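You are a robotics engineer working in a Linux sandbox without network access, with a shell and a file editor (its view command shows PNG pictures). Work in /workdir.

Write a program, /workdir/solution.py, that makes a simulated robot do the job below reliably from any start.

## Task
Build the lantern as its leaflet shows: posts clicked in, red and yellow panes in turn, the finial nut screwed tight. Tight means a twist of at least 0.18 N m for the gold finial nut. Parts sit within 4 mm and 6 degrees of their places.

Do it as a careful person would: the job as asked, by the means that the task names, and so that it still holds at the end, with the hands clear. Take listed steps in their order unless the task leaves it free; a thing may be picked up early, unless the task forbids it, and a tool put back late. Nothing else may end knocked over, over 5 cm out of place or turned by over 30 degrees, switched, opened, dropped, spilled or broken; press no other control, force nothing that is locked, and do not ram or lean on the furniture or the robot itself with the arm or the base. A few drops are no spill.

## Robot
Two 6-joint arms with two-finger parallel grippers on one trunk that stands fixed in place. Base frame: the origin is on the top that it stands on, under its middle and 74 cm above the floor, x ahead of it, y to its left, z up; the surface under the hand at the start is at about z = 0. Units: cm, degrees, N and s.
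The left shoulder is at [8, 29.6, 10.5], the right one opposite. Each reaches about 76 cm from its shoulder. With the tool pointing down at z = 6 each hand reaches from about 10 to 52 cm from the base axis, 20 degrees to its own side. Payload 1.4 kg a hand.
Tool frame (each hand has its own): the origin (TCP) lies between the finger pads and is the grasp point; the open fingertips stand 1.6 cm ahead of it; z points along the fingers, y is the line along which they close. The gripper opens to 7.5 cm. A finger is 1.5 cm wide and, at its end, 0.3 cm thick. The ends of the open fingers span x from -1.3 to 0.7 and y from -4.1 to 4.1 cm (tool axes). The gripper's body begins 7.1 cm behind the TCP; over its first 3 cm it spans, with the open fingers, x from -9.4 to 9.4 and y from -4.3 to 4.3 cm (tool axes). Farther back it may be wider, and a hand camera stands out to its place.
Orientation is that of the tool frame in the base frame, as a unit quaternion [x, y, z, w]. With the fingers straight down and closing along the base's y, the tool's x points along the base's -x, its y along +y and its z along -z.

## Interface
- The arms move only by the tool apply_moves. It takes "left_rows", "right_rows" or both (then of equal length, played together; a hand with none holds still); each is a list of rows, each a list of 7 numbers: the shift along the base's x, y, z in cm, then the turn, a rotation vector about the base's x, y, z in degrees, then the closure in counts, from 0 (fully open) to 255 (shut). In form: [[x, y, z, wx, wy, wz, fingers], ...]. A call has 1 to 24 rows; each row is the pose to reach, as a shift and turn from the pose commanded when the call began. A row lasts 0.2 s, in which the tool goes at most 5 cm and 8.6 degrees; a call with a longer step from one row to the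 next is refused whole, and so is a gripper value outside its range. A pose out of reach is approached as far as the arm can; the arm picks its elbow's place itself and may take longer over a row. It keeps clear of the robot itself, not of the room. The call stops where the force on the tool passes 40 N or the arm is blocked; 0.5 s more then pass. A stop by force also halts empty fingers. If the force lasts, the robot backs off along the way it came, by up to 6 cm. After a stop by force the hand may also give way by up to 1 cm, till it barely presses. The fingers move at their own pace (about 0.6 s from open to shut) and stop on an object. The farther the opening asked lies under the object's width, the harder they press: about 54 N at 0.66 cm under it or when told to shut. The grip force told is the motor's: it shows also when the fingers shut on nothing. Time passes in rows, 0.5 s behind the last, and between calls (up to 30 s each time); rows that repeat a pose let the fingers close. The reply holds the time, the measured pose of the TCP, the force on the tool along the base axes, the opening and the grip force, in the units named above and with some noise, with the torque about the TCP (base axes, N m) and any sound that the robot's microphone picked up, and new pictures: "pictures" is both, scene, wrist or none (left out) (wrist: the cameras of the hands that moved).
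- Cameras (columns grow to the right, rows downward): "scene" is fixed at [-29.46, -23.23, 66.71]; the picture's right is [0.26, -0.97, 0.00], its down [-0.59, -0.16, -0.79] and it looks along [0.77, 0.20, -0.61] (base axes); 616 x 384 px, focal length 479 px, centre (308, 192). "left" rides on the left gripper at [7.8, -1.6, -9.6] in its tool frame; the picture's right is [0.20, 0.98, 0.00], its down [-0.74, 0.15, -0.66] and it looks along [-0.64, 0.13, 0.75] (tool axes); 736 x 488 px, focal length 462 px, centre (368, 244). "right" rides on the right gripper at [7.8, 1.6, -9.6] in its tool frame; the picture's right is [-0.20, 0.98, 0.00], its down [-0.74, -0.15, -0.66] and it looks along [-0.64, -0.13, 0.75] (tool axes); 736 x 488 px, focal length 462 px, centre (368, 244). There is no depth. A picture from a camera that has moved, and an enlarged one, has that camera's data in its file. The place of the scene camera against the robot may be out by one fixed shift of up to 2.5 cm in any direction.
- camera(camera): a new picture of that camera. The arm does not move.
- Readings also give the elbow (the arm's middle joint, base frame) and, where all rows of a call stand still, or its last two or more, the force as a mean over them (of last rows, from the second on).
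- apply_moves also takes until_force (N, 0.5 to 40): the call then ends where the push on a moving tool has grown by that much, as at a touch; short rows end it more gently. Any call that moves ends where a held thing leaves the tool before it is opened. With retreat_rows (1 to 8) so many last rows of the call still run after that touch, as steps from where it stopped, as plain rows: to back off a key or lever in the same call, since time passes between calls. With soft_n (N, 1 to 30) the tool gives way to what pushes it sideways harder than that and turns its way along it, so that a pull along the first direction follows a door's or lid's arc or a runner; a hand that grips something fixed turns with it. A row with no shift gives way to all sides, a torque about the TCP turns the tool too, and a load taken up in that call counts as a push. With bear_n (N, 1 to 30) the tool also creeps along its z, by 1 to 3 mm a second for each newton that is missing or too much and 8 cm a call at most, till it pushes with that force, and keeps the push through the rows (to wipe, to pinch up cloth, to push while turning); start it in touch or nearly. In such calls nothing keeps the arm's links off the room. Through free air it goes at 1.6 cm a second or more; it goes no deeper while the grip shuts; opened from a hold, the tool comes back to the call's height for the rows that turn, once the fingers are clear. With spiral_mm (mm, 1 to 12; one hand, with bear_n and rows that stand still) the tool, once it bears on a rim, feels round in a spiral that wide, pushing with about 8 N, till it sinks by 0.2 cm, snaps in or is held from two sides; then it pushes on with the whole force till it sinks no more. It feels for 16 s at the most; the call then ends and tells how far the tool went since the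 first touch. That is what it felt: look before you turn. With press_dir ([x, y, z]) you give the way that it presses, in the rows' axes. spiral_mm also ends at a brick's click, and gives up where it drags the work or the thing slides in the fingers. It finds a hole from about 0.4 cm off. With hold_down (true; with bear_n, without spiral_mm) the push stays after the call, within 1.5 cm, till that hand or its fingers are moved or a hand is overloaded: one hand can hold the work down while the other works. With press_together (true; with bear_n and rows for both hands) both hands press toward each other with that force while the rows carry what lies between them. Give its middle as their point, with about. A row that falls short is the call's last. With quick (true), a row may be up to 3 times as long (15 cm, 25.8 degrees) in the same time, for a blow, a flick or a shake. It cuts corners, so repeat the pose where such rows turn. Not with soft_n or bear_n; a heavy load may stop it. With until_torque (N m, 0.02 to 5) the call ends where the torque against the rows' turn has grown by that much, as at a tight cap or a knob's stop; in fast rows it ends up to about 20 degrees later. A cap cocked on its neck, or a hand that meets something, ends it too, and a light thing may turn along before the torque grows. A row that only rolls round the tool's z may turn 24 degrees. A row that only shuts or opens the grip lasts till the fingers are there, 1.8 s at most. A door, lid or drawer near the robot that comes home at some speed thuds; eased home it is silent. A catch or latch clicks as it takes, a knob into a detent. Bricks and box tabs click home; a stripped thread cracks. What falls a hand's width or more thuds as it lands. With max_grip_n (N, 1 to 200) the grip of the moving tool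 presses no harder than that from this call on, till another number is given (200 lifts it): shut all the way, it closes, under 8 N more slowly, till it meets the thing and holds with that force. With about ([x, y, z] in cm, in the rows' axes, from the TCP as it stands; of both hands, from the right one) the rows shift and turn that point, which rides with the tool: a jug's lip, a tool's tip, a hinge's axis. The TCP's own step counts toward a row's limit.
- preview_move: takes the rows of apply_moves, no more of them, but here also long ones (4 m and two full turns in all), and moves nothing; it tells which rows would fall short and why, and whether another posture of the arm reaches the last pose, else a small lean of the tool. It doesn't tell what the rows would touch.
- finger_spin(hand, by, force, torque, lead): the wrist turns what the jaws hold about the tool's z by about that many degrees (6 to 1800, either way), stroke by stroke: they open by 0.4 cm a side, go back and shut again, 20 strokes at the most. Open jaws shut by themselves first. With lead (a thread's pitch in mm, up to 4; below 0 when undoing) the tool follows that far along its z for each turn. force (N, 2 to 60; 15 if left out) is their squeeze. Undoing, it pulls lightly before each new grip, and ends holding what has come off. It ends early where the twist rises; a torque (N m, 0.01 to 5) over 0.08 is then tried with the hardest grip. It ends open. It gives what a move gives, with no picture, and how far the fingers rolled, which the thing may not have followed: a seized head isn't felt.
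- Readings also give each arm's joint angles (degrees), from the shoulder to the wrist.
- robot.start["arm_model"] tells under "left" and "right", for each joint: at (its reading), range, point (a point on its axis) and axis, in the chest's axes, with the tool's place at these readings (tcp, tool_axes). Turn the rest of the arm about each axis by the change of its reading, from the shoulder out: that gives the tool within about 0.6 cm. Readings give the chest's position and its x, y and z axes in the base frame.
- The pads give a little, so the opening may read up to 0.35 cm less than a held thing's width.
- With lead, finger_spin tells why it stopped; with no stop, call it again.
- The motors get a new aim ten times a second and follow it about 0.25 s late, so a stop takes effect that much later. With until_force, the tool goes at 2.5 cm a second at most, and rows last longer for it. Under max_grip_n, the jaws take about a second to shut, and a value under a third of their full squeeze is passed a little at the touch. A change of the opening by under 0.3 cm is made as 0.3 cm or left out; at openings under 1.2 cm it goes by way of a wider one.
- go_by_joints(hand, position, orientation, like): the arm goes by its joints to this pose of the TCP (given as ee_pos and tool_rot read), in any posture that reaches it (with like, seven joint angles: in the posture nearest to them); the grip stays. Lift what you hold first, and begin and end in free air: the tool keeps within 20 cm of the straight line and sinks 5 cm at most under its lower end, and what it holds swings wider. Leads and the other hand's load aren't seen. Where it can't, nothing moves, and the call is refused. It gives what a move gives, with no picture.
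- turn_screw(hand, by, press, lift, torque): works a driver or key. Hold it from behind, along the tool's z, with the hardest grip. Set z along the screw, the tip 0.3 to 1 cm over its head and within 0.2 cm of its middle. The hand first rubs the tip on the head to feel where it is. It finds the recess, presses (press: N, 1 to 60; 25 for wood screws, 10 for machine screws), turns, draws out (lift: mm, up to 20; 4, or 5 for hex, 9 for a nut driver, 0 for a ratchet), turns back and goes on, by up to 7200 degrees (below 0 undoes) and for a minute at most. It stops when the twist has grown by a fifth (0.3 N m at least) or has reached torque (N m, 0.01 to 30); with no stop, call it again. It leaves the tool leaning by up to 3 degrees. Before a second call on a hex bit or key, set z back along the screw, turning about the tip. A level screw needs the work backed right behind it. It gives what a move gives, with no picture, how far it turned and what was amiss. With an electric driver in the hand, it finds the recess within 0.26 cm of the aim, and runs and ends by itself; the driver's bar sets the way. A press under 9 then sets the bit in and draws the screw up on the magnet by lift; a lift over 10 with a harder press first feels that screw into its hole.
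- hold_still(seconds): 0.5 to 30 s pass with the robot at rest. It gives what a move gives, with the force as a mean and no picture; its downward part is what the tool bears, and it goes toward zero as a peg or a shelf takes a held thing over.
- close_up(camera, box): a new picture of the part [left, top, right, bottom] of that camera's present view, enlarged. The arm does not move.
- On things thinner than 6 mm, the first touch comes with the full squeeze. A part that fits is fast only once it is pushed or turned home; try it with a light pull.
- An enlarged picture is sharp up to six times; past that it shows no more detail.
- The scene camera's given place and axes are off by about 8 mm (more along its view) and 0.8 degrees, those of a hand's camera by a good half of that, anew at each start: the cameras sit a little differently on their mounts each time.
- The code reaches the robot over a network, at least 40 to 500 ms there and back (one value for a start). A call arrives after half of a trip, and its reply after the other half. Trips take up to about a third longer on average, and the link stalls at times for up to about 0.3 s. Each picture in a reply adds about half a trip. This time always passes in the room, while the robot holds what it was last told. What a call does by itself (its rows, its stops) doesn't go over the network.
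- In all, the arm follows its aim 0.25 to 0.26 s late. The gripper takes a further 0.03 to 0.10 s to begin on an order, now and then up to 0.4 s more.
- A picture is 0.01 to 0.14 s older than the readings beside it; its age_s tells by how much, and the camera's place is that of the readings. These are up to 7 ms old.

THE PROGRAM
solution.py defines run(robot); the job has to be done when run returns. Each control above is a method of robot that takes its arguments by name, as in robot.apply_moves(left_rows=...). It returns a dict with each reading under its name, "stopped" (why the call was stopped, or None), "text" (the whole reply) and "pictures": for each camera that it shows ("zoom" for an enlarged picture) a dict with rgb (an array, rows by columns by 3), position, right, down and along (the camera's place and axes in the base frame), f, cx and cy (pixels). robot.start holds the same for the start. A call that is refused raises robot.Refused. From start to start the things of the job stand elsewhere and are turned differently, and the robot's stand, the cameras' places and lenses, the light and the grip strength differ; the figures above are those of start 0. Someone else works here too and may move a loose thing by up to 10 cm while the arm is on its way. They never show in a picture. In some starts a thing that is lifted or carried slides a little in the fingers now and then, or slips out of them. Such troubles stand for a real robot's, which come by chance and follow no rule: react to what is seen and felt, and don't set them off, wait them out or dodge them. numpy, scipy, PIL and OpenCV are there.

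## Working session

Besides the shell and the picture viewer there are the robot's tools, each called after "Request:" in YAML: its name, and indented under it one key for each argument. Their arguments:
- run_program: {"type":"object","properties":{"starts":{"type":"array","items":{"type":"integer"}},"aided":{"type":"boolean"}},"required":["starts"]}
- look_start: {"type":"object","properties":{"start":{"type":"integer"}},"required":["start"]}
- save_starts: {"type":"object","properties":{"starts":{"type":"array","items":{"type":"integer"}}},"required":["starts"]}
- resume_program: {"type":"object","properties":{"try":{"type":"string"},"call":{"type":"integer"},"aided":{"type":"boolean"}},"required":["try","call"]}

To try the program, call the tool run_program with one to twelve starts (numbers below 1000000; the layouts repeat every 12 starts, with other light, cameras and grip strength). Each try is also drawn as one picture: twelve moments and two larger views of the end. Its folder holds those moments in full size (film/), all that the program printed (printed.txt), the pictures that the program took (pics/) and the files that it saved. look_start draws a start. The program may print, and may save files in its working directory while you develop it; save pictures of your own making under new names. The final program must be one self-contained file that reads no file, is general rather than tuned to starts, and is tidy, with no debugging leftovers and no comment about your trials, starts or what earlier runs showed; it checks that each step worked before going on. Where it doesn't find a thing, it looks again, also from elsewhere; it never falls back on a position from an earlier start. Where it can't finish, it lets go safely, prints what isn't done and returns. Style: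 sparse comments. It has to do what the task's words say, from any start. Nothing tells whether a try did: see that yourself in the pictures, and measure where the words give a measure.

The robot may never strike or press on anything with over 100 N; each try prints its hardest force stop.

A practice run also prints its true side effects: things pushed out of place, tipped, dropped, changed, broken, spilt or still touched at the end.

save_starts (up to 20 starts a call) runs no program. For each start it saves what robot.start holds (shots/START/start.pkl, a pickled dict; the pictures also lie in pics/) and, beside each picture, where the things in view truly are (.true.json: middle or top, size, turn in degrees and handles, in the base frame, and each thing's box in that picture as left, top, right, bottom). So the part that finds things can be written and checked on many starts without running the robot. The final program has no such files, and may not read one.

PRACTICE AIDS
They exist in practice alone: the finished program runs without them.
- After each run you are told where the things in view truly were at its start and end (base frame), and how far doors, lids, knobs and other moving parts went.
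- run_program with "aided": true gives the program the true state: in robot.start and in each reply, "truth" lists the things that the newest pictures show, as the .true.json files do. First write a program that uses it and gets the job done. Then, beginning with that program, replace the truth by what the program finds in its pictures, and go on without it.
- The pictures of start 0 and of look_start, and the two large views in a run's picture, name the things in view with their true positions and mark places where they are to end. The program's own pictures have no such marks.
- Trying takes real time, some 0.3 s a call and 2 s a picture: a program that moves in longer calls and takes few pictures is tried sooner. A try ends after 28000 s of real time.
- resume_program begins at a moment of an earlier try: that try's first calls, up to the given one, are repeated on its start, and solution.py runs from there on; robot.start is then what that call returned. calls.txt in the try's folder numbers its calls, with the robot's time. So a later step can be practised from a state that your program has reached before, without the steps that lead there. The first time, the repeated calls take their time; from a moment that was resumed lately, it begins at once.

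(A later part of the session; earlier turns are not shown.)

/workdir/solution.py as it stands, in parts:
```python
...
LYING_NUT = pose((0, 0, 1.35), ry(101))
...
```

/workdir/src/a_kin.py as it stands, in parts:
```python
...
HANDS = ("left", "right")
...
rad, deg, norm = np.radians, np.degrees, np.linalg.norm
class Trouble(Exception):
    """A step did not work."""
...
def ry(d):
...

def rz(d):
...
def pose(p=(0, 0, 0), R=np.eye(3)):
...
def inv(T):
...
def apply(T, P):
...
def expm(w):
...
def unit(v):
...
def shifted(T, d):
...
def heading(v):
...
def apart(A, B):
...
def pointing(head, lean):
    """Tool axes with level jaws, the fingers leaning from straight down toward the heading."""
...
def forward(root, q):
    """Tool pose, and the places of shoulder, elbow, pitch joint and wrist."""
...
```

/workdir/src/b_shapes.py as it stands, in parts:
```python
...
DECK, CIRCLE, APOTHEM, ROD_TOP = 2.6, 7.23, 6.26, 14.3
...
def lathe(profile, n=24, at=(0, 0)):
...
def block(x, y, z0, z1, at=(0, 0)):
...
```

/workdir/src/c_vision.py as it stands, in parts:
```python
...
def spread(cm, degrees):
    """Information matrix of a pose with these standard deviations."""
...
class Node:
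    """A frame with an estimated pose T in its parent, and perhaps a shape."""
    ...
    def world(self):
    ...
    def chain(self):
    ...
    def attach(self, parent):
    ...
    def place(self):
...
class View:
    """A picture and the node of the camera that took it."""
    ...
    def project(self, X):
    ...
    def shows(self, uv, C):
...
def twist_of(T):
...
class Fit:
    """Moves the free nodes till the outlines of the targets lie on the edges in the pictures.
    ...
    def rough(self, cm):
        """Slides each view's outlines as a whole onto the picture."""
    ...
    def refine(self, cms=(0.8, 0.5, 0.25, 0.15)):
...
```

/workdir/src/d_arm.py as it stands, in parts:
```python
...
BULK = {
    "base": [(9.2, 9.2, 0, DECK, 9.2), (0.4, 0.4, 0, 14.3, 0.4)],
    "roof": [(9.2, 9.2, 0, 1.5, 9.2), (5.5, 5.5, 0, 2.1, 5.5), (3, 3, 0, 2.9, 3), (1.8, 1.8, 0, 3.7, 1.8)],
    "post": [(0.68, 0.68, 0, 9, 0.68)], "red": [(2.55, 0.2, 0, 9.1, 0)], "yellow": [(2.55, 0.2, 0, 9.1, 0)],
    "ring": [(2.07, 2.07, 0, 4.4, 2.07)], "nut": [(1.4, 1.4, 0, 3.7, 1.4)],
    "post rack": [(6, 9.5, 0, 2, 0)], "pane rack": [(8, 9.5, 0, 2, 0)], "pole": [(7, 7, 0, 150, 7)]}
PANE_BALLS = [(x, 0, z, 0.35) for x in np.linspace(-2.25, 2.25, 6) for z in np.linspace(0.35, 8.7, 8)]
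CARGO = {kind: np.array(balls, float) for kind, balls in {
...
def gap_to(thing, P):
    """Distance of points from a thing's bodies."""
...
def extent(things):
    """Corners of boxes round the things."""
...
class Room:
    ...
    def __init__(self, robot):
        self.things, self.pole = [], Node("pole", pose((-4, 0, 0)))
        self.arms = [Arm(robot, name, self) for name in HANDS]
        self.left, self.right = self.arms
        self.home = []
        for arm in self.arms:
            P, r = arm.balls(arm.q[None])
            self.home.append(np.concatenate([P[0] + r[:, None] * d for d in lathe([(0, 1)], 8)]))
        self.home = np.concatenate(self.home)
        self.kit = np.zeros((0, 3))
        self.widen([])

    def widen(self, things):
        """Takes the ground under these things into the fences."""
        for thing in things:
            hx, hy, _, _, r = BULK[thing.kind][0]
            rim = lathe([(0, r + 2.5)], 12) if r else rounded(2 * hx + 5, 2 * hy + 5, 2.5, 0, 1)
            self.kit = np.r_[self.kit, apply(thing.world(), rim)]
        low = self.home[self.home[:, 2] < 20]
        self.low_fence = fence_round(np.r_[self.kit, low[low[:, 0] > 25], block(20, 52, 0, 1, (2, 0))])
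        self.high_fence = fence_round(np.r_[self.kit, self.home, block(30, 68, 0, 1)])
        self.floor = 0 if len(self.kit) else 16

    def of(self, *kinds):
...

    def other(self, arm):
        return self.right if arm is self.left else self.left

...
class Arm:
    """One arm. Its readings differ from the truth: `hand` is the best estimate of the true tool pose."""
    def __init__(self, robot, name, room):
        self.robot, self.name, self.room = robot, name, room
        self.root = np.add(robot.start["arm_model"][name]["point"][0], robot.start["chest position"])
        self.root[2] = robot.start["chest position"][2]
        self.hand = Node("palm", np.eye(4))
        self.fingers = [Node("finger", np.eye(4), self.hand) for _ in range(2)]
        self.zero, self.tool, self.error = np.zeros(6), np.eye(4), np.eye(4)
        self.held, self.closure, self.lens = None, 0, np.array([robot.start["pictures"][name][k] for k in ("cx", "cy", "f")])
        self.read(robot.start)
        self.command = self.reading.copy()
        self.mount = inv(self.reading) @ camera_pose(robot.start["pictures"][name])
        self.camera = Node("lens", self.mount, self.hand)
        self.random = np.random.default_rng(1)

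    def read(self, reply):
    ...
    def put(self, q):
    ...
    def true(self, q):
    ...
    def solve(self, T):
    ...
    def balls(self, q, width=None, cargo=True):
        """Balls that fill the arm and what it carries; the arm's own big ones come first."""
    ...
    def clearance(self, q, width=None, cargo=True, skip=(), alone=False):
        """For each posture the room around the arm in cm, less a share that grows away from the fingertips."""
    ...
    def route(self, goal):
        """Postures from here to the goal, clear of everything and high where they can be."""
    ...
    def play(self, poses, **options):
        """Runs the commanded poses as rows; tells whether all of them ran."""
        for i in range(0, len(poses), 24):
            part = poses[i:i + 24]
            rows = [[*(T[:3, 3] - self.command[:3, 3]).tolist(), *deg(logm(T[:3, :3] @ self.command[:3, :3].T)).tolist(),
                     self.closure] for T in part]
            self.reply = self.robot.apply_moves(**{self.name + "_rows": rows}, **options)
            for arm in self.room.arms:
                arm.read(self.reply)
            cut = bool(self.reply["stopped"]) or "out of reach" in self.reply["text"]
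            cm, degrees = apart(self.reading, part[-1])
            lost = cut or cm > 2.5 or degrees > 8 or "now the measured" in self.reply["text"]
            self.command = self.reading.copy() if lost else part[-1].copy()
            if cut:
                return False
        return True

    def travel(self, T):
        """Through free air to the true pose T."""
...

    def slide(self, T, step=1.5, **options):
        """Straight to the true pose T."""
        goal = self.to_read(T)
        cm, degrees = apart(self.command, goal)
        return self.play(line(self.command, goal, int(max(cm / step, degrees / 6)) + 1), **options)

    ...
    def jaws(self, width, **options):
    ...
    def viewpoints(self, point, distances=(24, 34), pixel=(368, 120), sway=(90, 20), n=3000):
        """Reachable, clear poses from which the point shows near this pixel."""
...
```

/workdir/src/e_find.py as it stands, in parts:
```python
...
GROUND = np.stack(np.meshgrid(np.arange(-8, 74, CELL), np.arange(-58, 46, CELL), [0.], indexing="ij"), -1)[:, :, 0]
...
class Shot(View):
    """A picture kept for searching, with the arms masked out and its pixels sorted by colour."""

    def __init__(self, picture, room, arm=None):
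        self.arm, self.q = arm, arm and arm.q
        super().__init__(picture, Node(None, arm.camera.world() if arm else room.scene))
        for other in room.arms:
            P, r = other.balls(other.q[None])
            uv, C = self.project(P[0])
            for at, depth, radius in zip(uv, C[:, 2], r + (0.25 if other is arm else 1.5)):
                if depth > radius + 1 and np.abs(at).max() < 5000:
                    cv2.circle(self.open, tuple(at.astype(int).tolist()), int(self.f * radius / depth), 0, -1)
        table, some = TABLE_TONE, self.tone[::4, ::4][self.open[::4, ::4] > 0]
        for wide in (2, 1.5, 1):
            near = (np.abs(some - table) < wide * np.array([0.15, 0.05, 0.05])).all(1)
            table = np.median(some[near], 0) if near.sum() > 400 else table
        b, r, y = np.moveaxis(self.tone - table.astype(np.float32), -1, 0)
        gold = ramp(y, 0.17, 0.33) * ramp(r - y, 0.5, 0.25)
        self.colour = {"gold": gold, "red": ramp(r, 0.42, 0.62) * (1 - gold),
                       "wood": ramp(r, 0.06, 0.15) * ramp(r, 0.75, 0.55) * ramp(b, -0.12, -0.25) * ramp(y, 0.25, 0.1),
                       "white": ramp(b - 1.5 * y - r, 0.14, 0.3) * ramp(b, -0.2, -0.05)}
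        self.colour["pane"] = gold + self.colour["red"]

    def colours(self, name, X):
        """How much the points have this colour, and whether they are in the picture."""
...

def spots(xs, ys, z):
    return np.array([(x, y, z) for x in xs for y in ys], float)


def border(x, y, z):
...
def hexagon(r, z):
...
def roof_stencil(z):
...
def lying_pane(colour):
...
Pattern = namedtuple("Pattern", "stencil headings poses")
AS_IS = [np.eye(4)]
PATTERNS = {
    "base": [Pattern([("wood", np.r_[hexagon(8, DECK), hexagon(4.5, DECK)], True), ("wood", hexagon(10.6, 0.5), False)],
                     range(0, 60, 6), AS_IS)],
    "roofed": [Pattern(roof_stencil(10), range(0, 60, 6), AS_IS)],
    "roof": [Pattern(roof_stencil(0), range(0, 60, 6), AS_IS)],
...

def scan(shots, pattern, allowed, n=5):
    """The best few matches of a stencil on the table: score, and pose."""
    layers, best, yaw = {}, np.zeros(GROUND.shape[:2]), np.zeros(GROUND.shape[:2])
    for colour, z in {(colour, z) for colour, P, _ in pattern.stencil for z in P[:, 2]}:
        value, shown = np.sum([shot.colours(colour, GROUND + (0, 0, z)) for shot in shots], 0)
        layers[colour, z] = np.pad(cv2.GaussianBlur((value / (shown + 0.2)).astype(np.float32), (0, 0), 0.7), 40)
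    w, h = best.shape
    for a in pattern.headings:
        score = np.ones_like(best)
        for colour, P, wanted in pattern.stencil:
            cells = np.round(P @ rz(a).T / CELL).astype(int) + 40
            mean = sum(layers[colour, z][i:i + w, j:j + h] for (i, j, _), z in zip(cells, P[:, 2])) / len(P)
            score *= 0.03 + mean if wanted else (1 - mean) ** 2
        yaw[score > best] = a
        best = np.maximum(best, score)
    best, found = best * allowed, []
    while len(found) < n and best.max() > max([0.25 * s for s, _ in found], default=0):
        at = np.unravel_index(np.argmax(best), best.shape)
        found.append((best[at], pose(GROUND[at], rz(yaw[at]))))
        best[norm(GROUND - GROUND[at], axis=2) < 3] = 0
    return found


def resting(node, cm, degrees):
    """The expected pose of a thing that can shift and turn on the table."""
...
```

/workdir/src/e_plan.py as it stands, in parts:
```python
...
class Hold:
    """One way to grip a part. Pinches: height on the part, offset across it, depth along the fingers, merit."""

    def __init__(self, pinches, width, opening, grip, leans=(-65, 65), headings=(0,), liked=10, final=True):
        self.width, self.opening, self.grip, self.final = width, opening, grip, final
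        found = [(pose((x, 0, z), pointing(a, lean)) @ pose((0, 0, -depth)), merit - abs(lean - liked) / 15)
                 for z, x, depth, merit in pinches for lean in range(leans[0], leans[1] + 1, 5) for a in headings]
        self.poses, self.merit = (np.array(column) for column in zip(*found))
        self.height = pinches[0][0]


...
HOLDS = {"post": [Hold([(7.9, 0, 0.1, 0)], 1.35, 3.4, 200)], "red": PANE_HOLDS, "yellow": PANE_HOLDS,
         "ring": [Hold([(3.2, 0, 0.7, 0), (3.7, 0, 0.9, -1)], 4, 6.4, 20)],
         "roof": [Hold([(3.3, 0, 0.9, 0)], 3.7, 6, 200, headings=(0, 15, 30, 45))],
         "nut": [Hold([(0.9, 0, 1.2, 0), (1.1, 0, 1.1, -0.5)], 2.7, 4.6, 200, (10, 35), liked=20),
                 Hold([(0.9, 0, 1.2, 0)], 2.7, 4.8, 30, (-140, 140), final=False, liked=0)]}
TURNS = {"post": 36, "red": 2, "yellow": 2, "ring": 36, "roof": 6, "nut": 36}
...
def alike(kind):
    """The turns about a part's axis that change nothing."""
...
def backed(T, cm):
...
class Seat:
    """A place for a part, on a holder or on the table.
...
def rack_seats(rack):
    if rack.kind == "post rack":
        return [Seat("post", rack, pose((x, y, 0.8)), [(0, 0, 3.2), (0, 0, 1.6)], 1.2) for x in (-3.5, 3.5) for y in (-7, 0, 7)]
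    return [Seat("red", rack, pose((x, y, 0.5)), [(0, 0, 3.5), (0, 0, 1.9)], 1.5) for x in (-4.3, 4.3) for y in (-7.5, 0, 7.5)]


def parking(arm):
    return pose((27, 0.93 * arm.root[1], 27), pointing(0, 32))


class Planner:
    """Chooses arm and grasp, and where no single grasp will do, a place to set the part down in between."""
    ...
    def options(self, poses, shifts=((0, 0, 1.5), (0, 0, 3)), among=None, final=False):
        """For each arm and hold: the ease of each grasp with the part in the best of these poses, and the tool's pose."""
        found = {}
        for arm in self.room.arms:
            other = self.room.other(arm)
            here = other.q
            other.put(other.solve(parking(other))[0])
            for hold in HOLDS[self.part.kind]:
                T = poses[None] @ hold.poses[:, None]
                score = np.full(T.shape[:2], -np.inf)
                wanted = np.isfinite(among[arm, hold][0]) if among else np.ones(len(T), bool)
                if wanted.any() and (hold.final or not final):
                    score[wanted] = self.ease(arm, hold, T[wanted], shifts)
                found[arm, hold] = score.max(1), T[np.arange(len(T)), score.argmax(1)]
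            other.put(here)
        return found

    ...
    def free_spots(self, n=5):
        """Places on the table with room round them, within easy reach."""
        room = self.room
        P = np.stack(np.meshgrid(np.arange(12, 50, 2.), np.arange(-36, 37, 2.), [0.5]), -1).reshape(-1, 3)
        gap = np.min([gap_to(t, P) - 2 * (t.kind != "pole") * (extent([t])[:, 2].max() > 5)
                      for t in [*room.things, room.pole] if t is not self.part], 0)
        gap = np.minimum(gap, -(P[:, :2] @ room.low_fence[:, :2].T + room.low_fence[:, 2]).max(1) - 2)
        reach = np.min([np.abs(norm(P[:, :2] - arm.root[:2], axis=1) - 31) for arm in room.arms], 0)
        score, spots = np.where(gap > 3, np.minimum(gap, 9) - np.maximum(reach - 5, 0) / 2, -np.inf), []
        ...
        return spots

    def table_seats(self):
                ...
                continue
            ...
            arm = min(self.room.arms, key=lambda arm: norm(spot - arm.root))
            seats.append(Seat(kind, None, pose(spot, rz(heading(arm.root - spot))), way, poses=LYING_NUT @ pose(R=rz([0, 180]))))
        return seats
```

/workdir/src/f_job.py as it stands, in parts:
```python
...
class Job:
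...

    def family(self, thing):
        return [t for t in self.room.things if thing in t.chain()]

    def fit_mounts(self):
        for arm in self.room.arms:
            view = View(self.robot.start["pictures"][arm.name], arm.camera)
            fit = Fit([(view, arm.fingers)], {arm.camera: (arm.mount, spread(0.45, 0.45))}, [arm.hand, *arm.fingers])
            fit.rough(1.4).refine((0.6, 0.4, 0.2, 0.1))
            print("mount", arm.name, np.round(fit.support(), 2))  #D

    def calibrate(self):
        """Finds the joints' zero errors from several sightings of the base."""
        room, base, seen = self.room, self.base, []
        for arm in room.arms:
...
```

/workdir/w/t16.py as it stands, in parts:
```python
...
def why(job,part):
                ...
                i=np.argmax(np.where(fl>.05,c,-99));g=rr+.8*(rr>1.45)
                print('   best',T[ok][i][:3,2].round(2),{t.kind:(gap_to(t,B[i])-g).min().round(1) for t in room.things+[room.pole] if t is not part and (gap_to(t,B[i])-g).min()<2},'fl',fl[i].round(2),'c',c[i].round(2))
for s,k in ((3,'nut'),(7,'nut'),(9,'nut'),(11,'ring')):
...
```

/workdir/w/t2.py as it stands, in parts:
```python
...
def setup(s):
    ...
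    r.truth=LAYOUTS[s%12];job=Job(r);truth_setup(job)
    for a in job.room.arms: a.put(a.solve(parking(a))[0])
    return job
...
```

View /workdir/w/a.png

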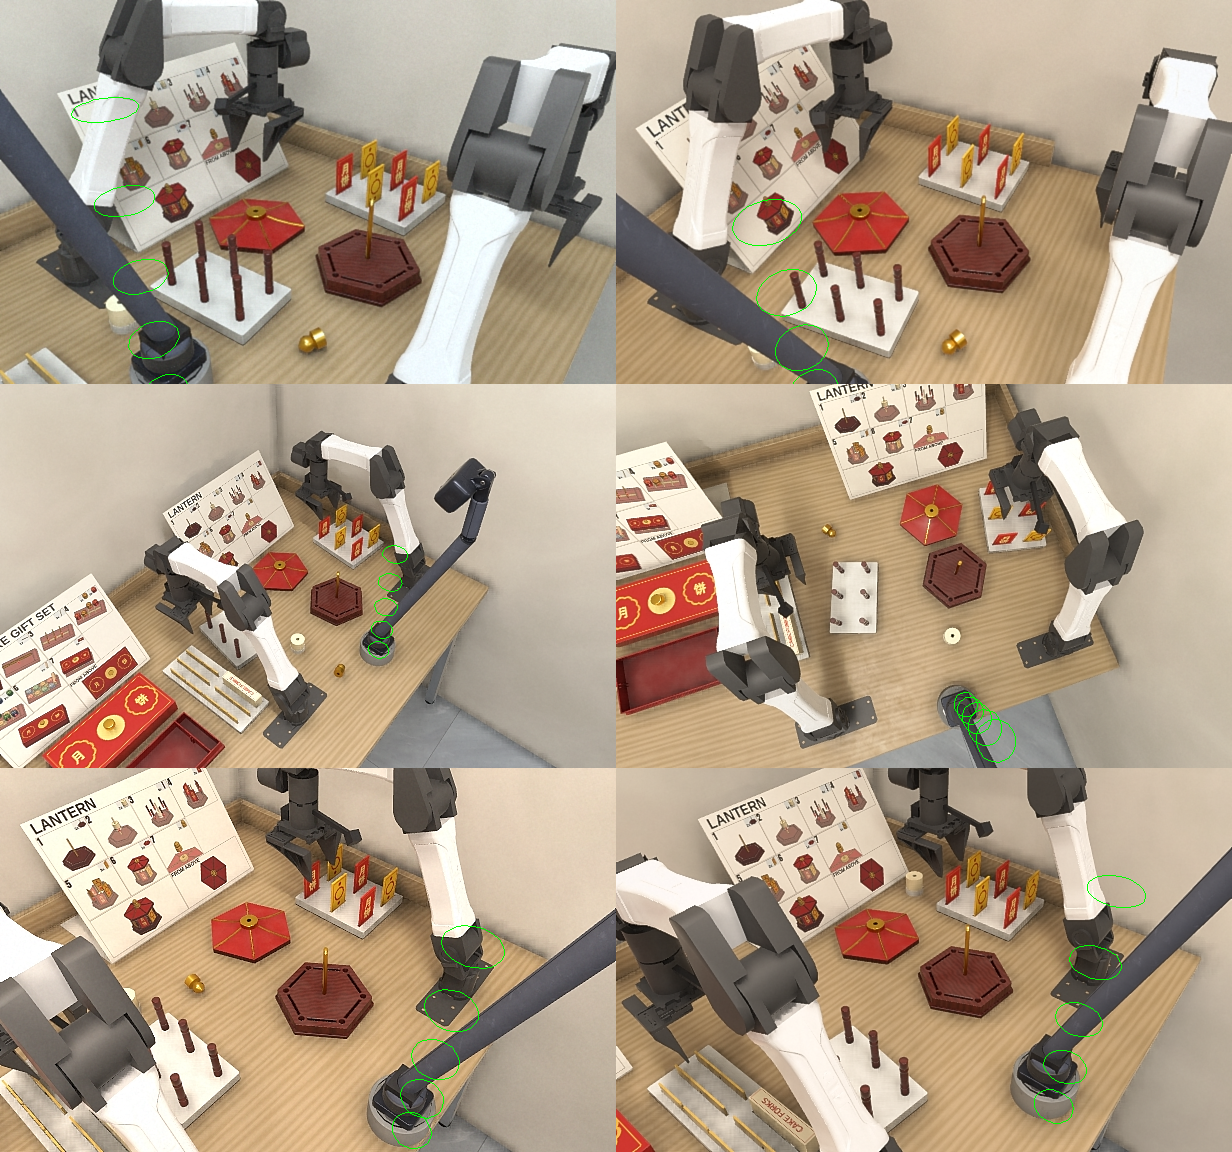

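```bash
cd /workdir && python3 - <<'E'
import re
def sub(f,a,b,n=1):
    s=open(f).read();assert s.count(a)>=1,(f,a);open(f,'w').write(s.replace(a,b))
sub('src/d_arm.py','''"pane rack": [(8, 9.5, 0, 2, 0)], "pole": [(7, 7, 0, 150, 7)]}''','''"pane rack": [(8, 9.5, 0, 2, 0)],
    "trunk": [(5.3, 5.3, 0, 11, 5.3), (3, 3, 0, 150, 3)], "shoulder": [(5, 5, 0, 15, 5), (5.5, 10, 0, 1, 0)]}''')
sub('src/d_arm.py','''        self.things, self.pole = [], Node("pole", pose((-4, 0, 0)))
        self.arms = [Arm(robot, name, self) for name in HANDS]
        self.left, self.right = self.arms
''','''        self.arms = [Arm(robot, name, self) for name in HANDS]
        self.left, self.right = self.arms
        self.things = []
        self.fixed = [Node("trunk", np.eye(4))] + [Node("shoulder", pose(arm.root * (1, 1, 0))) for arm in self.arms]
''')
sub('src/d_arm.py','[*room.things, room.pole]','room.things + room.fixed')
sub('src/e_plan.py','''        gap = np.min([gap_to(t, P) - 2 * (t.kind != "pole") * (extent([t])[:, 2].max() > 5)
                      for t in [*room.things, room.pole] if t is not self.part], 0)''','''        gap = np.min([gap_to(t, P) - 2 * (extent([t])[:, 2].max() > 5) for t in room.things + room.fixed if t is not self.part], 0)''')
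sub('src/e_plan.py','''headings=(0,), liked=10, final=True):
        self.width, self.opening, self.grip, self.final = width, opening, grip, final
        found = [(pose((x, 0, z), pointing(a, lean)) @ pose((0, 0, -depth)), merit - abs(lean - liked) / 15)
                 for z, x, depth, merit in pinches for lean in range(leans[0], leans[1] + 1, 5) for a in headings]''','''headings=(0,), liked=10, final=True, rolls=(0,)):
        self.width, self.opening, self.grip, self.final = width, opening, grip, final
        found = [(pose((x, 0, z), pointing(a, lean)) @ pose((0, 0, -depth), rz(roll)), merit - abs(lean - liked) / 15 - abs(roll) / 5)
                 for z, x, depth, merit in pinches for lean in range(leans[0], leans[1] + 1, 5) for a in headings for roll in rolls]''')
sub('src/e_plan.py','''Hold([(0.9, 0, 1.2, 0)], 2.7, 4.8, 30, (-140, 140), final=False, liked=0)]}''','''Hold([(0.9, 0, 1.2, 5)], 2.8, 5.2, 30, (-140, 140), final=False, liked=0, rolls=(-16, 0, 16))]}''')
sub('src/e_plan.py','''            seats.append(Seat(kind, None, pose(spot, rz(heading(arm.root - spot))), way, poses=LYING_NUT @ pose(R=rz([0, 180]))))''','''            seats += [Seat(kind, None, pose(spot, rz(heading(arm.root - spot) + a)), way, poses=LYING_NUT @ pose(R=rz([0, 180])))
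                      for a in (0, 180, 70, -70)]''')
E
(python3 w/t2.py 0 1 2 3 4 5 > w/o1.txt &  python3 w/t2.py 6 7 8 9 10 11 > w/o2.txt; wait); cat w/o1.txt w/o2.txt
```

```text
0 18s riR10/25 poR13/15 poR13/10 poR13/10 poR12/5 poR12/5 poR10/40 reL11/30 reR6/35 ~reR2/65 reR10/40 yeL10/40 ~yeR7/55 yeR10/35 yeL9/45 roR11/35 ~nuR7/34(8s) nuR10/25
1 26s riL8/40 poL13/15 poL13/10 poL13/15 poL11/25 poR12/30 poL12/20 reR11/10 reR6/5 reR11/20 yeR11/10 yeR8/15 ~yeR7/30 yeR10/10 roR12/20 ~nuL2/26(11s) ~nuL4/34(7s) nuL10/25
2 29s riR9/30 poL12/20 poL13/15 poL13/10 poL13/10 poL12/15 poL10/20 reR11/10 reR11/10 reR10/20 yeR11/10 yeR9/25 yeR3/25 roR12/20 ~nuR3/16(13s) ~nuR8/34(9s) nuR10/20
3 25s riL9/25 poL12/20 poR12/25 poL12/20 poL13/15 poL13/10 poL12/10 reR11/10 reR9/25 ~reR10/15 reR12/10 yeR11/10 yeR10/25 ~yeR7/30 yeR10/10 roR12/20 ~nuL-1/14(10s) ~nuL2/44(8s) nuR10/20
4 18s ~riL7/35 riR9/35 poL13/10 poL13/10 poL12/20 poL11/30 poL12/25 poL13/15 reR12/20 reR10/10 reR7/15 yeR11/15 yeR11/30 yeR4/40 roR12/20 ~nuR8/34(7s) nuR10/20
5 17s riR9/25 poR12/30 poR11/35 poL13/20 poL13/15 poL12/20 poL11/40 reR11/20 reR11/10 reR3/5 yeR9/10 yeR11/30 ~yeR7/25 yeR11/30 roR12/20 ~nuL4/39(9s) nuR10/20
6 13s riR9/25 poR13/15 poL13/15 poL13/15 poR11/30 poR11/35 post:NONE reR10/20 reR11/10 reR11/15 yeR11/10 yeR5/20 yeR10/35 roR12/20 ~nuR6/34(7s) nuR10/20
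7 16s riR9/25 poR12/25 poR12/30 poL12/25 poL13/15 poL13/15 poL12/25 reR12/10 reR6/10 ~reR10/30 reR12/10 yeR10/20 yeR11/10 ~yeR7/30 yeR10/10 roR12/20 ~nuL3/29(8s) nuR10/20
8 31s riL8/40 poL13/10 poL13/10 poL12/20 poL12/25 poL13/20 poL13/15 reR11/20 reR7/0 reR10/10 yeR9/15 yeR6/20 yeR6/25 roR12/20 ~nuL-5/34(13s) ~nuR4/34(9s) nuL10/25
9 18s riR9/25 poL13/15 poL12/25 poL13/20 poL13/15 poL13/10 poL13/10 reR10/10 reR11/20 reR11/10 yeR12/10 yeR7/25 ~yeR7/30 yeR11/10 roR12/20 ~nuR8/34(9s) nuR10/20
10 15s riL8/40 poL13/10 poL13/10 poL13/15 poL12/25 poR12/25 poR10/45 reR11/10 reR7/15 ~reR10/25 reR11/10 yeR10/10 yeR9/20 ~yeR7/30 yeR10/10 roR12/20 ~nuL1/34(8s) nuR10/20
11 29s ring:NONE poR13/15 poR13/15 poR13/15 poR13/10 poR13/10 poR13/20 reL11/35 reR7/30 reR3/60 yeL9/45 yeR8/45 yeR5/45 roR12/30 ~nuL5/16(10s) ~nuL7/34(6s) nuL9/30
```

```bash
cd /workdir && sed -i 's/room.things+\[room.pole\]/room.things+room.fixed/; s/for s,k in ((3.*/for s,k in ((11,"ring"),):/' w/t16.py && cat >> w/t16.py <<'E'
room=job.room
for arm in room.arms:
    hold=HOLDS['ring'][0]
    T=((part.world()@alike('ring'))[None]@hold.poses[:,None]).reshape(-1,4,4);q,r=arm.solve(T);ok=(r>3)&(np.abs(q[:,4])<1.25);T=T[ok]
    c=np.array([np.minimum(arm.clearance(arm.solve(S)[0],w,False,[part],True),arm.solve(S)[1]-3) for S,w in((T,6.4),(backed(T,2.5),6.4),(backed(T,5),6.4),(shifted(T,(0,0,3)),4))])
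    for i in np.argsort(-c.min(0))[:3]:
        print(arm.name,c[:,i],T[i][:3,2],deg(arm.solve(T[i])[0]).round())
        B,rr=arm.balls(arm.solve(backed(T[i],2.5))[0],6.4,False);g=rr+.8*(rr>1.45)
        print('    ',[(t.kind,(gap_to(t,B)-g).min().round(1),(gap_to(t,B)-g).argmin()) for t in room.things+room.fixed if t is not part and (gap_to(t,B)-g).min()<2])
E
python3 w/t16.py
```

```text
== 11
left True 767 floor ok 713 clear 11 best 0.79
   best [ 0.09  0.01 -1.  ] {'trunk': np.float64(1.5)} fl 2.25 c 0.79
right True 584 floor ok 455 clear 0 best -0.1
   best [-0.56  0.14 -0.82] {'post': np.float64(0.8), 'trunk': np.float64(0.7)} fl 2.91 c -0.1
picks [('left', True, np.int64(0), np.float64(-inf)), ('right', True, np.int64(0), np.float64(-inf))]
[[ 42. -26.   0.]
 [ 34. -26.   0.]
 [ 24. -22.   0.]
 [ 20.  -6.   0.]
 [ 26.   6.   0.]]
left [0.52 0.63 0.42 0.84] [ 0.08  0.02 -1.  ] [-117.  -14.  138.   60.    4.   47.]
     [('trunk', np.float64(1.6), np.int64(20))]
left [0.66 0.61 0.4  0.82] [ 0.08  0.02 -1.  ] [-117.  -14.  136.   61.    4.   47.]
     []
left [0.79 0.35 0.15 0.14] [ 0.09  0.01 -1.  ] [-119.  -16.  139.   60.    4.   55.]
     []
right [-0.39 -0.28  0.73 -0.19] [-0.49  0.12 -0.87] [ 88.  36.  75.  62.  29. -77.]
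     [('post', np.float64(0.8), np.int64(10)), ('post', np.float64(-0.3), np.int64(10)), ('trunk', np.float64(0.6), np.int64(4))]
right [-0.41 -0.15  1.18 -0.41] [-0.5   0.03 -0.87] [ 87.  41.  68.  71.  30. -88.]
     [('post', np.float64(0.8), np.int64(10)), ('post', np.float64(-0.2), np.int64(10)), ('trunk', np.float64(0.4), np.int64(4))]
right [-0.48 -0.41  0.63 -0.48] [-0.5   0.03 -0.87] [ 88.  41.  69.  69.  30. -88.]
     [('post', np.float64(0.7), np.int64(10)), ('post', np.float64(1.8), np.int64(10)), ('post', np.float64(-0.4), np.int64(10)), ('trunk', np.float64(0.3), np.int64(4))]
```

```bash
cd /workdir && cp -r src w/src_ctx3 && python3 - <<'E'
def sub(f,a,b,n=1):
    s=open(f).read();assert s.count(a)>=1,(f,a);open(f,'w').write(s.replace(a,b))
f='src/d_arm.py'
sub(f,'block(30, 68, 0, 1)','block(30, 78, 0, 1)')
sub(f,'''    def other(self, arm):''','''    def family(self, thing):
        return [t for t in self.things if thing in t.chain()]

    def lose(self, part):
        """Notes that a part is not where it was thought to be."""
        part.attach(None)
        self.things.remove(part)
        self.lost.append(part)
        for seat in self.seats:
            if seat.part is part:
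                seat.part = None

    def other(self, arm):''')
sub(f,"        self.things = []\n","        self.things, self.lost, self.seats = [], [], []\n")
sub(f,'''            if cut:
                return False
''','''            if self.held and self.closure == 255 and self.width < 0.15:
                part, self.held = self.held, None
                self.room.lose(part)
                raise Trouble(f"the {part.kind} slipped out of the fingers")
            if cut:
                return False
''')
sub(f,'''    def slide(self, T, step''','''    def travel_to_one(self, poses):
        """To the first of these poses that there is a way to."""
        poses = list(poses)
        for _ in range(4):
            if not poses:
                break
            try:
                self.route(self.solve(poses[0])[0])
            except Trouble:
                poses = [T for T in poses if apart(T, poses[0])[0] > 8]
            else:
                return self.travel(poses[0])
        raise Trouble(f"no place for the {self.name} hand to look from")

    def parking(self):
        return pose((27, 0.93 * self.root[1], 27), pointing(0, 32))

    def park(self):
        if apart(self.hand.T, self.parking())[0] > 3:
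            self.travel(self.parking())
        if not self.held and self.closure < 255:
            self.jaws(0)

    def slide(self, T, step''')
f='src/e_plan.py'
sub(f,'''def parking(arm):
    return pose((27, 0.93 * arm.root[1], 27), pointing(0, 32))


''','')
sub(f,'parking(other)','other.parking()')
sub('w/t2.py','parking(a)','a.parking()')
f='src/e_find.py'
sub(f,'''    def __init__(self, picture, room, arm=None):
        self.arm, self.q = arm, arm and arm.q
        super().__init__(picture, Node(None, arm.camera.world() if arm else room.scene))
        for other in room.arms:
''','''    def __init__(self, picture, arm):
        self.arm, self.q = arm, arm.q
        super().__init__(picture, Node(None, arm.camera.world()))
        for other in arm.room.arms:
''')
sub(f,'''("wood", hexagon(10.6, 0.5), False)],
                     range(0, 60, 6), AS_IS)],
    "roofed": [Pattern(roof_stencil(10), range(0, 60, 6), AS_IS)],''','''("wood", hexagon(11.3, 1.3), False)],
                    range(0, 60, 6), SIXFOLD),
    "roofed": Pattern(roof_stencil(10), range(0, 60, 6), SIXFOLD),''')
s=open(f).read()
i=s.index('AS_IS = [');j=s.index('def scan(')
s=s[:i]+'''AS_IS, TWOFOLD, SIXFOLD = (list(pose(R=rz(np.arange(n) * 360 / n))) for n in (1, 2, 6))
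PATTERNS = {
    "base": Pattern([("wood", np.r_[hexagon(8, DECK), hexagon(4.5, DECK)], True), ("wood", hexagon(11.3, 1.3), False)],
                    range(0, 60, 6), SIXFOLD),
    "roofed": Pattern(roof_stencil(10), range(0, 60, 6), SIXFOLD),
    "roof": Pattern(roof_stencil(0), range(0, 60, 6), AS_IS),
    "post rack": Pattern([("white", border(5.2, 8.7, 2), True), ("white", border(7.3, 10.8, 2), False),
                          ("wood", spots((-3.5, 3.5), (-7, 0, 7), (4, 7)), True)], range(0, 180, 5), TWOFOLD),
    "pane rack": Pattern([("white", border(7.3, 8.8, 2), True), ("white", border(9.3, 10.8, 2), False),
                          ("pane", spots((-6, -2.6, 2.6, 6), (-7.5, 0, 7.5), (4, 8)), True)], range(0, 180, 5), TWOFOLD),
    "ring": Pattern([("white", lathe([(4.4, 1.25)], 8), True), ("white", lathe([(4.4, 3.2), (0, 3.6)], 12), False)], [0], AS_IS),
    "nut": Pattern([("gold", lathe([(1.5, 0.6)], 6), True), ("pane", lathe([(1.5, 3), (1.5, 4)], 12), False),
                    ("white", lathe([(0, 3)], 12), False)], [0], AS_IS + [pose(R=rz(a)) @ LYING_NUT for a in range(0, 360, 30)]),
    "post": Pattern([("wood", spots(np.linspace(-3.8, 3.8, 7), [0], 0.7), True), ("wood", border(5.6, 1.8, 0.7), False)],
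                    range(0, 180, 6), [T @ pose((-4.5, 0, 0.675), ry(90)) for T in TWOFOLD]),
    "red": lying_pane("red"), "yellow": lying_pane("gold")}


'''+s[j:]
s=s.replace('''def spots(xs, ys, z):
    return np.array([(x, y, z) for x in xs for y in ys], float)''','''def spots(xs, ys, zs):
    return np.array([(x, y, z) for x in xs for y in ys for z in np.atleast_1d(zs)], float)''')
open(f,'w').write(s)
E
cat > src/f_survey.py <<'E'


LOOKOUTS = {"left": [(14, 12), (33, 18), (50, 10)], "right": [(14, -14), (34, -34), (48, -14)]}


class Survey:
    """Finds the things on the table with the hands' cameras, from high above them."""

    def __init__(self, room):
        self.room, self.shots, self.calibrated = room, [], False

    def shoot(self, arm, point, distances, been=None):
        """A steep view of the point, or one from a posture unlike those that the arm has been in."""
        T, q = arm.viewpoints(point, distances, (368, 130), n=4000)
        P, r = arm.balls(q)
        high = (P[..., 2] - r).min(1) > 15.5
        T, q = T[high], q[high]
        if been is None:
            score = 3 * unit((T @ arm.camera.T)[:, :3, 3] - point)[:, 2] - norm(q - arm.q, axis=1) / 5
        else:
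            score = norm(q[:, None] - np.array(been), axis=2).min(1)
        arm.travel_to_one(T[np.argsort(-score)])
        self.shots.append(Shot(arm.robot.camera(camera=arm.name)["pictures"][arm.name], arm))
        return self.shots[-1]

    def sweep(self, scatter=0):
        """New shots of the whole table."""
        self.shots = []
        for arm in self.room.arms:
            for xy in LOOKOUTS[arm.name]:
                try:
                    self.shoot(arm, np.r_[arm.random.normal(xy, scatter), 0], (30, 48))
                except Trouble as trouble:
                    print("  sweep", trouble)  #D
                    continue
            arm.park()

    def stock(self, rack):
        """The parts that stand in a rack."""
        parts = []
        for seat in rack_seats(rack):
            face = apply(seat.node.world(), spots(np.linspace(-2, 2, 5), [0], (6, 7, 8, 8.7)))
            red, gold = (sum(shot.colours(name, face)[0].sum() for shot in self.shots) for name in ("red", "gold"))
            parts.append(Node("yellow" if seat.kind == "red" and gold > red else seat.kind, seat.node.T, rack))
        return parts

    def match(self, thing, parts):
        """Fits a thing and the parts on it to the nearest shots; tells how well these show it, from 0 to 1."""
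        middle, slack = apply(thing.T, [(0, 0, 1.5)]), 1 if self.calibrated else 7
        shots = [s for s in self.shots if s.shows(*s.project(middle))[0]]
        shots = sorted(shots, key=lambda s: norm(s.camera.place - middle))[:5]
        if not shots:
            return 0
        targets = [thing, *parts]
        free = {s.camera: (s.camera.T.copy(), spread(0.15 * slack, 0.35 * slack)) for s in shots}
        free[thing] = resting(thing, 1.5, 15)
        fit = Fit([(s, targets) for s in shots], free, targets + [t for t in self.room.things if t not in targets])
        if not self.calibrated or BULK[thing.kind][0][0] > 5:
            fit.rough(2 if self.calibrated else 4)
        share, length = fit.refine((1.2, 0.8, 0.5, 0.25)).support()
        for shot in shots:
            shot.camera.T = free[shot.camera][0]
        return share * length / (length + 8)

    def search(self, thing):
        """Looks for a lost thing in the present shots."""
        room, old = self.room, thing.T
        parts = [t for t in room.lost if t.parent is thing]
        fresh = "rack" in thing.kind and not any(seat.holder is thing for seat in room.seats)
        allowed = np.min([norm(GROUND[..., :2] - arm.root[:2], axis=2) for arm in room.arms], 0) < 62
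        for other in room.things + room.fixed:
            if other.parent is None:
                allowed &= gap_to(other, GROUND + (0, 0, 0.5)) > 0
        pattern = PATTERNS["roofed" if any(t.kind == "roof" for t in parts) else thing.kind]
        best = (0.55, None, None)
        for score, T in scan(self.shots, pattern, allowed):
            tried = []  #D
            for P in pattern.poses if parts or len(pattern.poses) > 6 else pattern.poses[:1]:
                thing.T = T @ P
                load = self.stock(thing) if fresh else parts
                support = self.match(thing, load) - (apart(thing.T, old)[1] / 6000 if parts else 0)
                tried.append(support)  #D
                if support > best[0]:
                    best = (support, thing.T, load)
            print("  scan", thing.kind, round(score, 2), T[:2, 3], np.sort(tried)[::-1][:3].round(2))  #D
            if best[0] > 0.75:
                break
        _, T, load = best
        thing.T = old if T is None else T
        if T is None:
            return False
        room.lost = [t for t in room.lost if t is not thing and t not in load]
        room.things += [thing, *load]
        if fresh:
            for seat, part in zip(rack_seats(thing), load):
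                seat.part, part.rest = part, part.T.copy()
                room.seats.append(seat)
        if self.calibrated:
            room.widen([thing])
        return True

    def find(self, needed):
        """Searches for all that is lost, and looks again from elsewhere while a thing of the needed kinds is."""
        room = self.room
        for scatter in (0, 3, 6, 9):
            if scatter:
                self.sweep(scatter)
            for thing in sorted((t for t in room.lost if t.parent is None), key=lambda t: -BULK[t.kind][0][1]):
                self.search(thing)
            missing = [t.kind for t in room.lost if t.kind in needed]
            if not missing:
                return
        raise Trouble(f"the {missing[0]} is nowhere to be seen")

    def review(self, needed):
        """Checks that everything is where it was, and finds what is not."""
        room = self.room
        self.sweep(2)
        for thing in [t for t in room.things if t.parent is None]:
            family, old = room.family(thing), thing.T
            support = self.match(thing, [t for t in family if t is not thing])
            print("  review", thing.kind, round(support, 2), np.round(apart(old, thing.T), 1))  #D
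            if support < 0.65:
                thing.T = old
                room.things = [t for t in room.things if t not in family]
                room.lost += family
        self.find(needed)

    def fit_mounts(self):
        """Finds how each camera sits on its hand, from the outline of the open fingers."""
        for arm in self.room.arms:
            view = View(arm.robot.start["pictures"][arm.name], arm.camera)
            fit = Fit([(view, arm.fingers)], {arm.camera: (arm.mount, spread(0.45, 0.45))}, [arm.hand, *arm.fingers])
            fit.rough(1.4).refine((0.6, 0.4, 0.2, 0.1))
            print("mount", arm.name, np.round(fit.support(), 2))  #D

    def sightings(self, arm, base):
        """Postures of the arm, each with the hand's pose against the base as its camera saw it."""
        been, seen = [arm.q], []
        for _ in range(7):
            shot = self.shoot(arm, base.place + (0, 0, 3), (22, 32), been)
            been.append(arm.q)
            fit = Fit([(shot, [base])], {shot.camera: (shot.camera.T.copy(), spread(1, 3))}, [base])
            share, length = fit.rough(4).refine((1.2, 0.8, 0.5, 0.25, 0.15)).support()
            print("  sighting", arm.name, round(share, 2), round(length))  #D
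            if share > 0.7 and length > 150:
                seen.append((arm, arm.q, inv(base.T) @ shot.camera.T @ inv(arm.camera.T)))
            if len(seen) == 4 or len(been) - len(seen) > 3:
                break
        arm.park()
        return seen

    def calibrate(self, base):
        """Finds the joints' zero errors from sightings of the base; tells whether these agreed."""
        arms = self.room.arms
        seen = [s for arm in arms for s in self.sightings(arm, base)]
        if len(seen) < 8:
            return False

        def misses(x):
            T, out = pose((x[0], x[1], 0), rz(x[2])), [x[3:] / np.tile(np.repeat([rad(1.5), 0.1, rad(0.4)], (6, 3, 3)), 2)]
            for arm, q, relative in seen:
                y = x[3:].reshape(2, 12)[arms.index(arm)]
                model = forward(arm.root, q + y[:6])[0] @ pose(y[6:9], expm(y[9:]))
                out.append(twist_of(inv(model) @ T @ relative) / np.repeat([0.1, rad(0.2)], 3))
            return np.concatenate(out)

        found = least_squares(misses, np.r_[base.place[:2], heading(base.T[:3, 0]), np.zeros(24)], x_scale="jac")
        print("calib", np.round(np.sqrt(np.mean(found.fun[24:] ** 2)), 2), (found.x[:2] - base.place[:2]).round(2))  #D
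        if np.sqrt(np.mean(found.fun[24:] ** 2)) > 2:
            return False
        base.T = pose((*found.x[:2], 0), rz(found.x[2]))
        for arm, y in zip(arms, found.x[3:].reshape(2, 12)):
            arm.zero, arm.tool = y[:6], pose(y[6:9], expm(y[9:]))
            arm.put(arm.q)
        for shot in self.shots:
            shot.camera.T = shot.arm.true(shot.q)[0] @ shot.arm.camera.T
        return True

    def begin(self):
        """Gets to know the arms and the kit, and gives the base."""
        room, base = self.room, Node("base", np.eye(4))
        self.fit_mounts()
        for arm in room.arms:
            arm.rise()
        for attempt in range(3):
            room.things, room.lost = [], [base]
            self.sweep(3 * attempt)
            self.find(["base"])
            if self.calibrate(base):
                break
        else:
            raise Trouble("the sightings of the base do not agree")
        self.calibrated = True
        room.lost = [Node(kind, np.eye(4)) for kind in ("pane rack", "post rack", "roof", "ring", "nut")]
        keep_survey(self)  #D
        self.find([t.kind for t in room.lost])
        room.widen([base])
        room.floor = 0
        return base
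E
python3 - <<'E'
def sub(f,a,b,n=1):
    s=open(f).read();assert s.count(a)>=1,(f,a);open(f,'w').write(s.replace(a,b))
f='/workdir/src/d_arm.py'
sub(f,"        self.floor = 0 if len(self.kit) else 16\n","")
sub(f,"        self.kit = np.zeros((0, 3))\n","        self.kit, self.floor = np.zeros((0, 3)), 14\n")
sub(f,'''    def park(self):''','''    def rise(self):
        """Straight up from the start pose, and into parking."""
        self.slide(pose(self.hand.place * (1, 1, 0) + (0, 0, 17.5), self.hand.T[:3, :3]))
        self.park()

    def park(self):''')
E
git -C /workdir status 2>/dev/null | head -1; grep -n "rise\|park" src/*.py | head -30
```

```text
src/c_vision.py:173:        rise = np.einsum("nkwc,nkc->nkw", window[:, :, :-1] - window[:, :, 1:], jump)
src/c_vision.py:174:        rise = np.clip(rise - 0.3 * rise.max(2, keepdims=True), 0, None) + 1e-6
src/c_vision.py:175:        return s[best + 2] + rise @ (np.arange(6) - 2.5) / rise.sum(2), np.where(value > 0.15, value, 0)
src/d_arm.py:269:    def parking(self):
src/d_arm.py:272:    def rise(self):
src/d_arm.py:273:        """Straight up from the start pose, and into parking."""
src/d_arm.py:275:        self.park()
src/d_arm.py:277:    def park(self):
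src/d_arm.py:278:        if apart(self.hand.T, self.parking())[0] > 3:
src/d_arm.py:279:            self.travel(self.parking())
src/e_plan.py:98:            other.put(other.solve(other.parking())[0])
src/f_job.py:43:            self.park(arm)
src/f_job.py:60:    def park(self, arm):
src/f_job.py:61:        if apart(arm.hand.T, parking(arm))[0] > 3:
src/f_job.py:62:            arm.travel(parking(arm))
src/f_job.py:126:            self.park(other)
src/f_job.py:148:        self.park(self.room.other(arm))
src/f_survey.py:36:            arm.park()
src/f_survey.py:150:        arm.park()
src/f_survey.py:185:            arm.rise()
```

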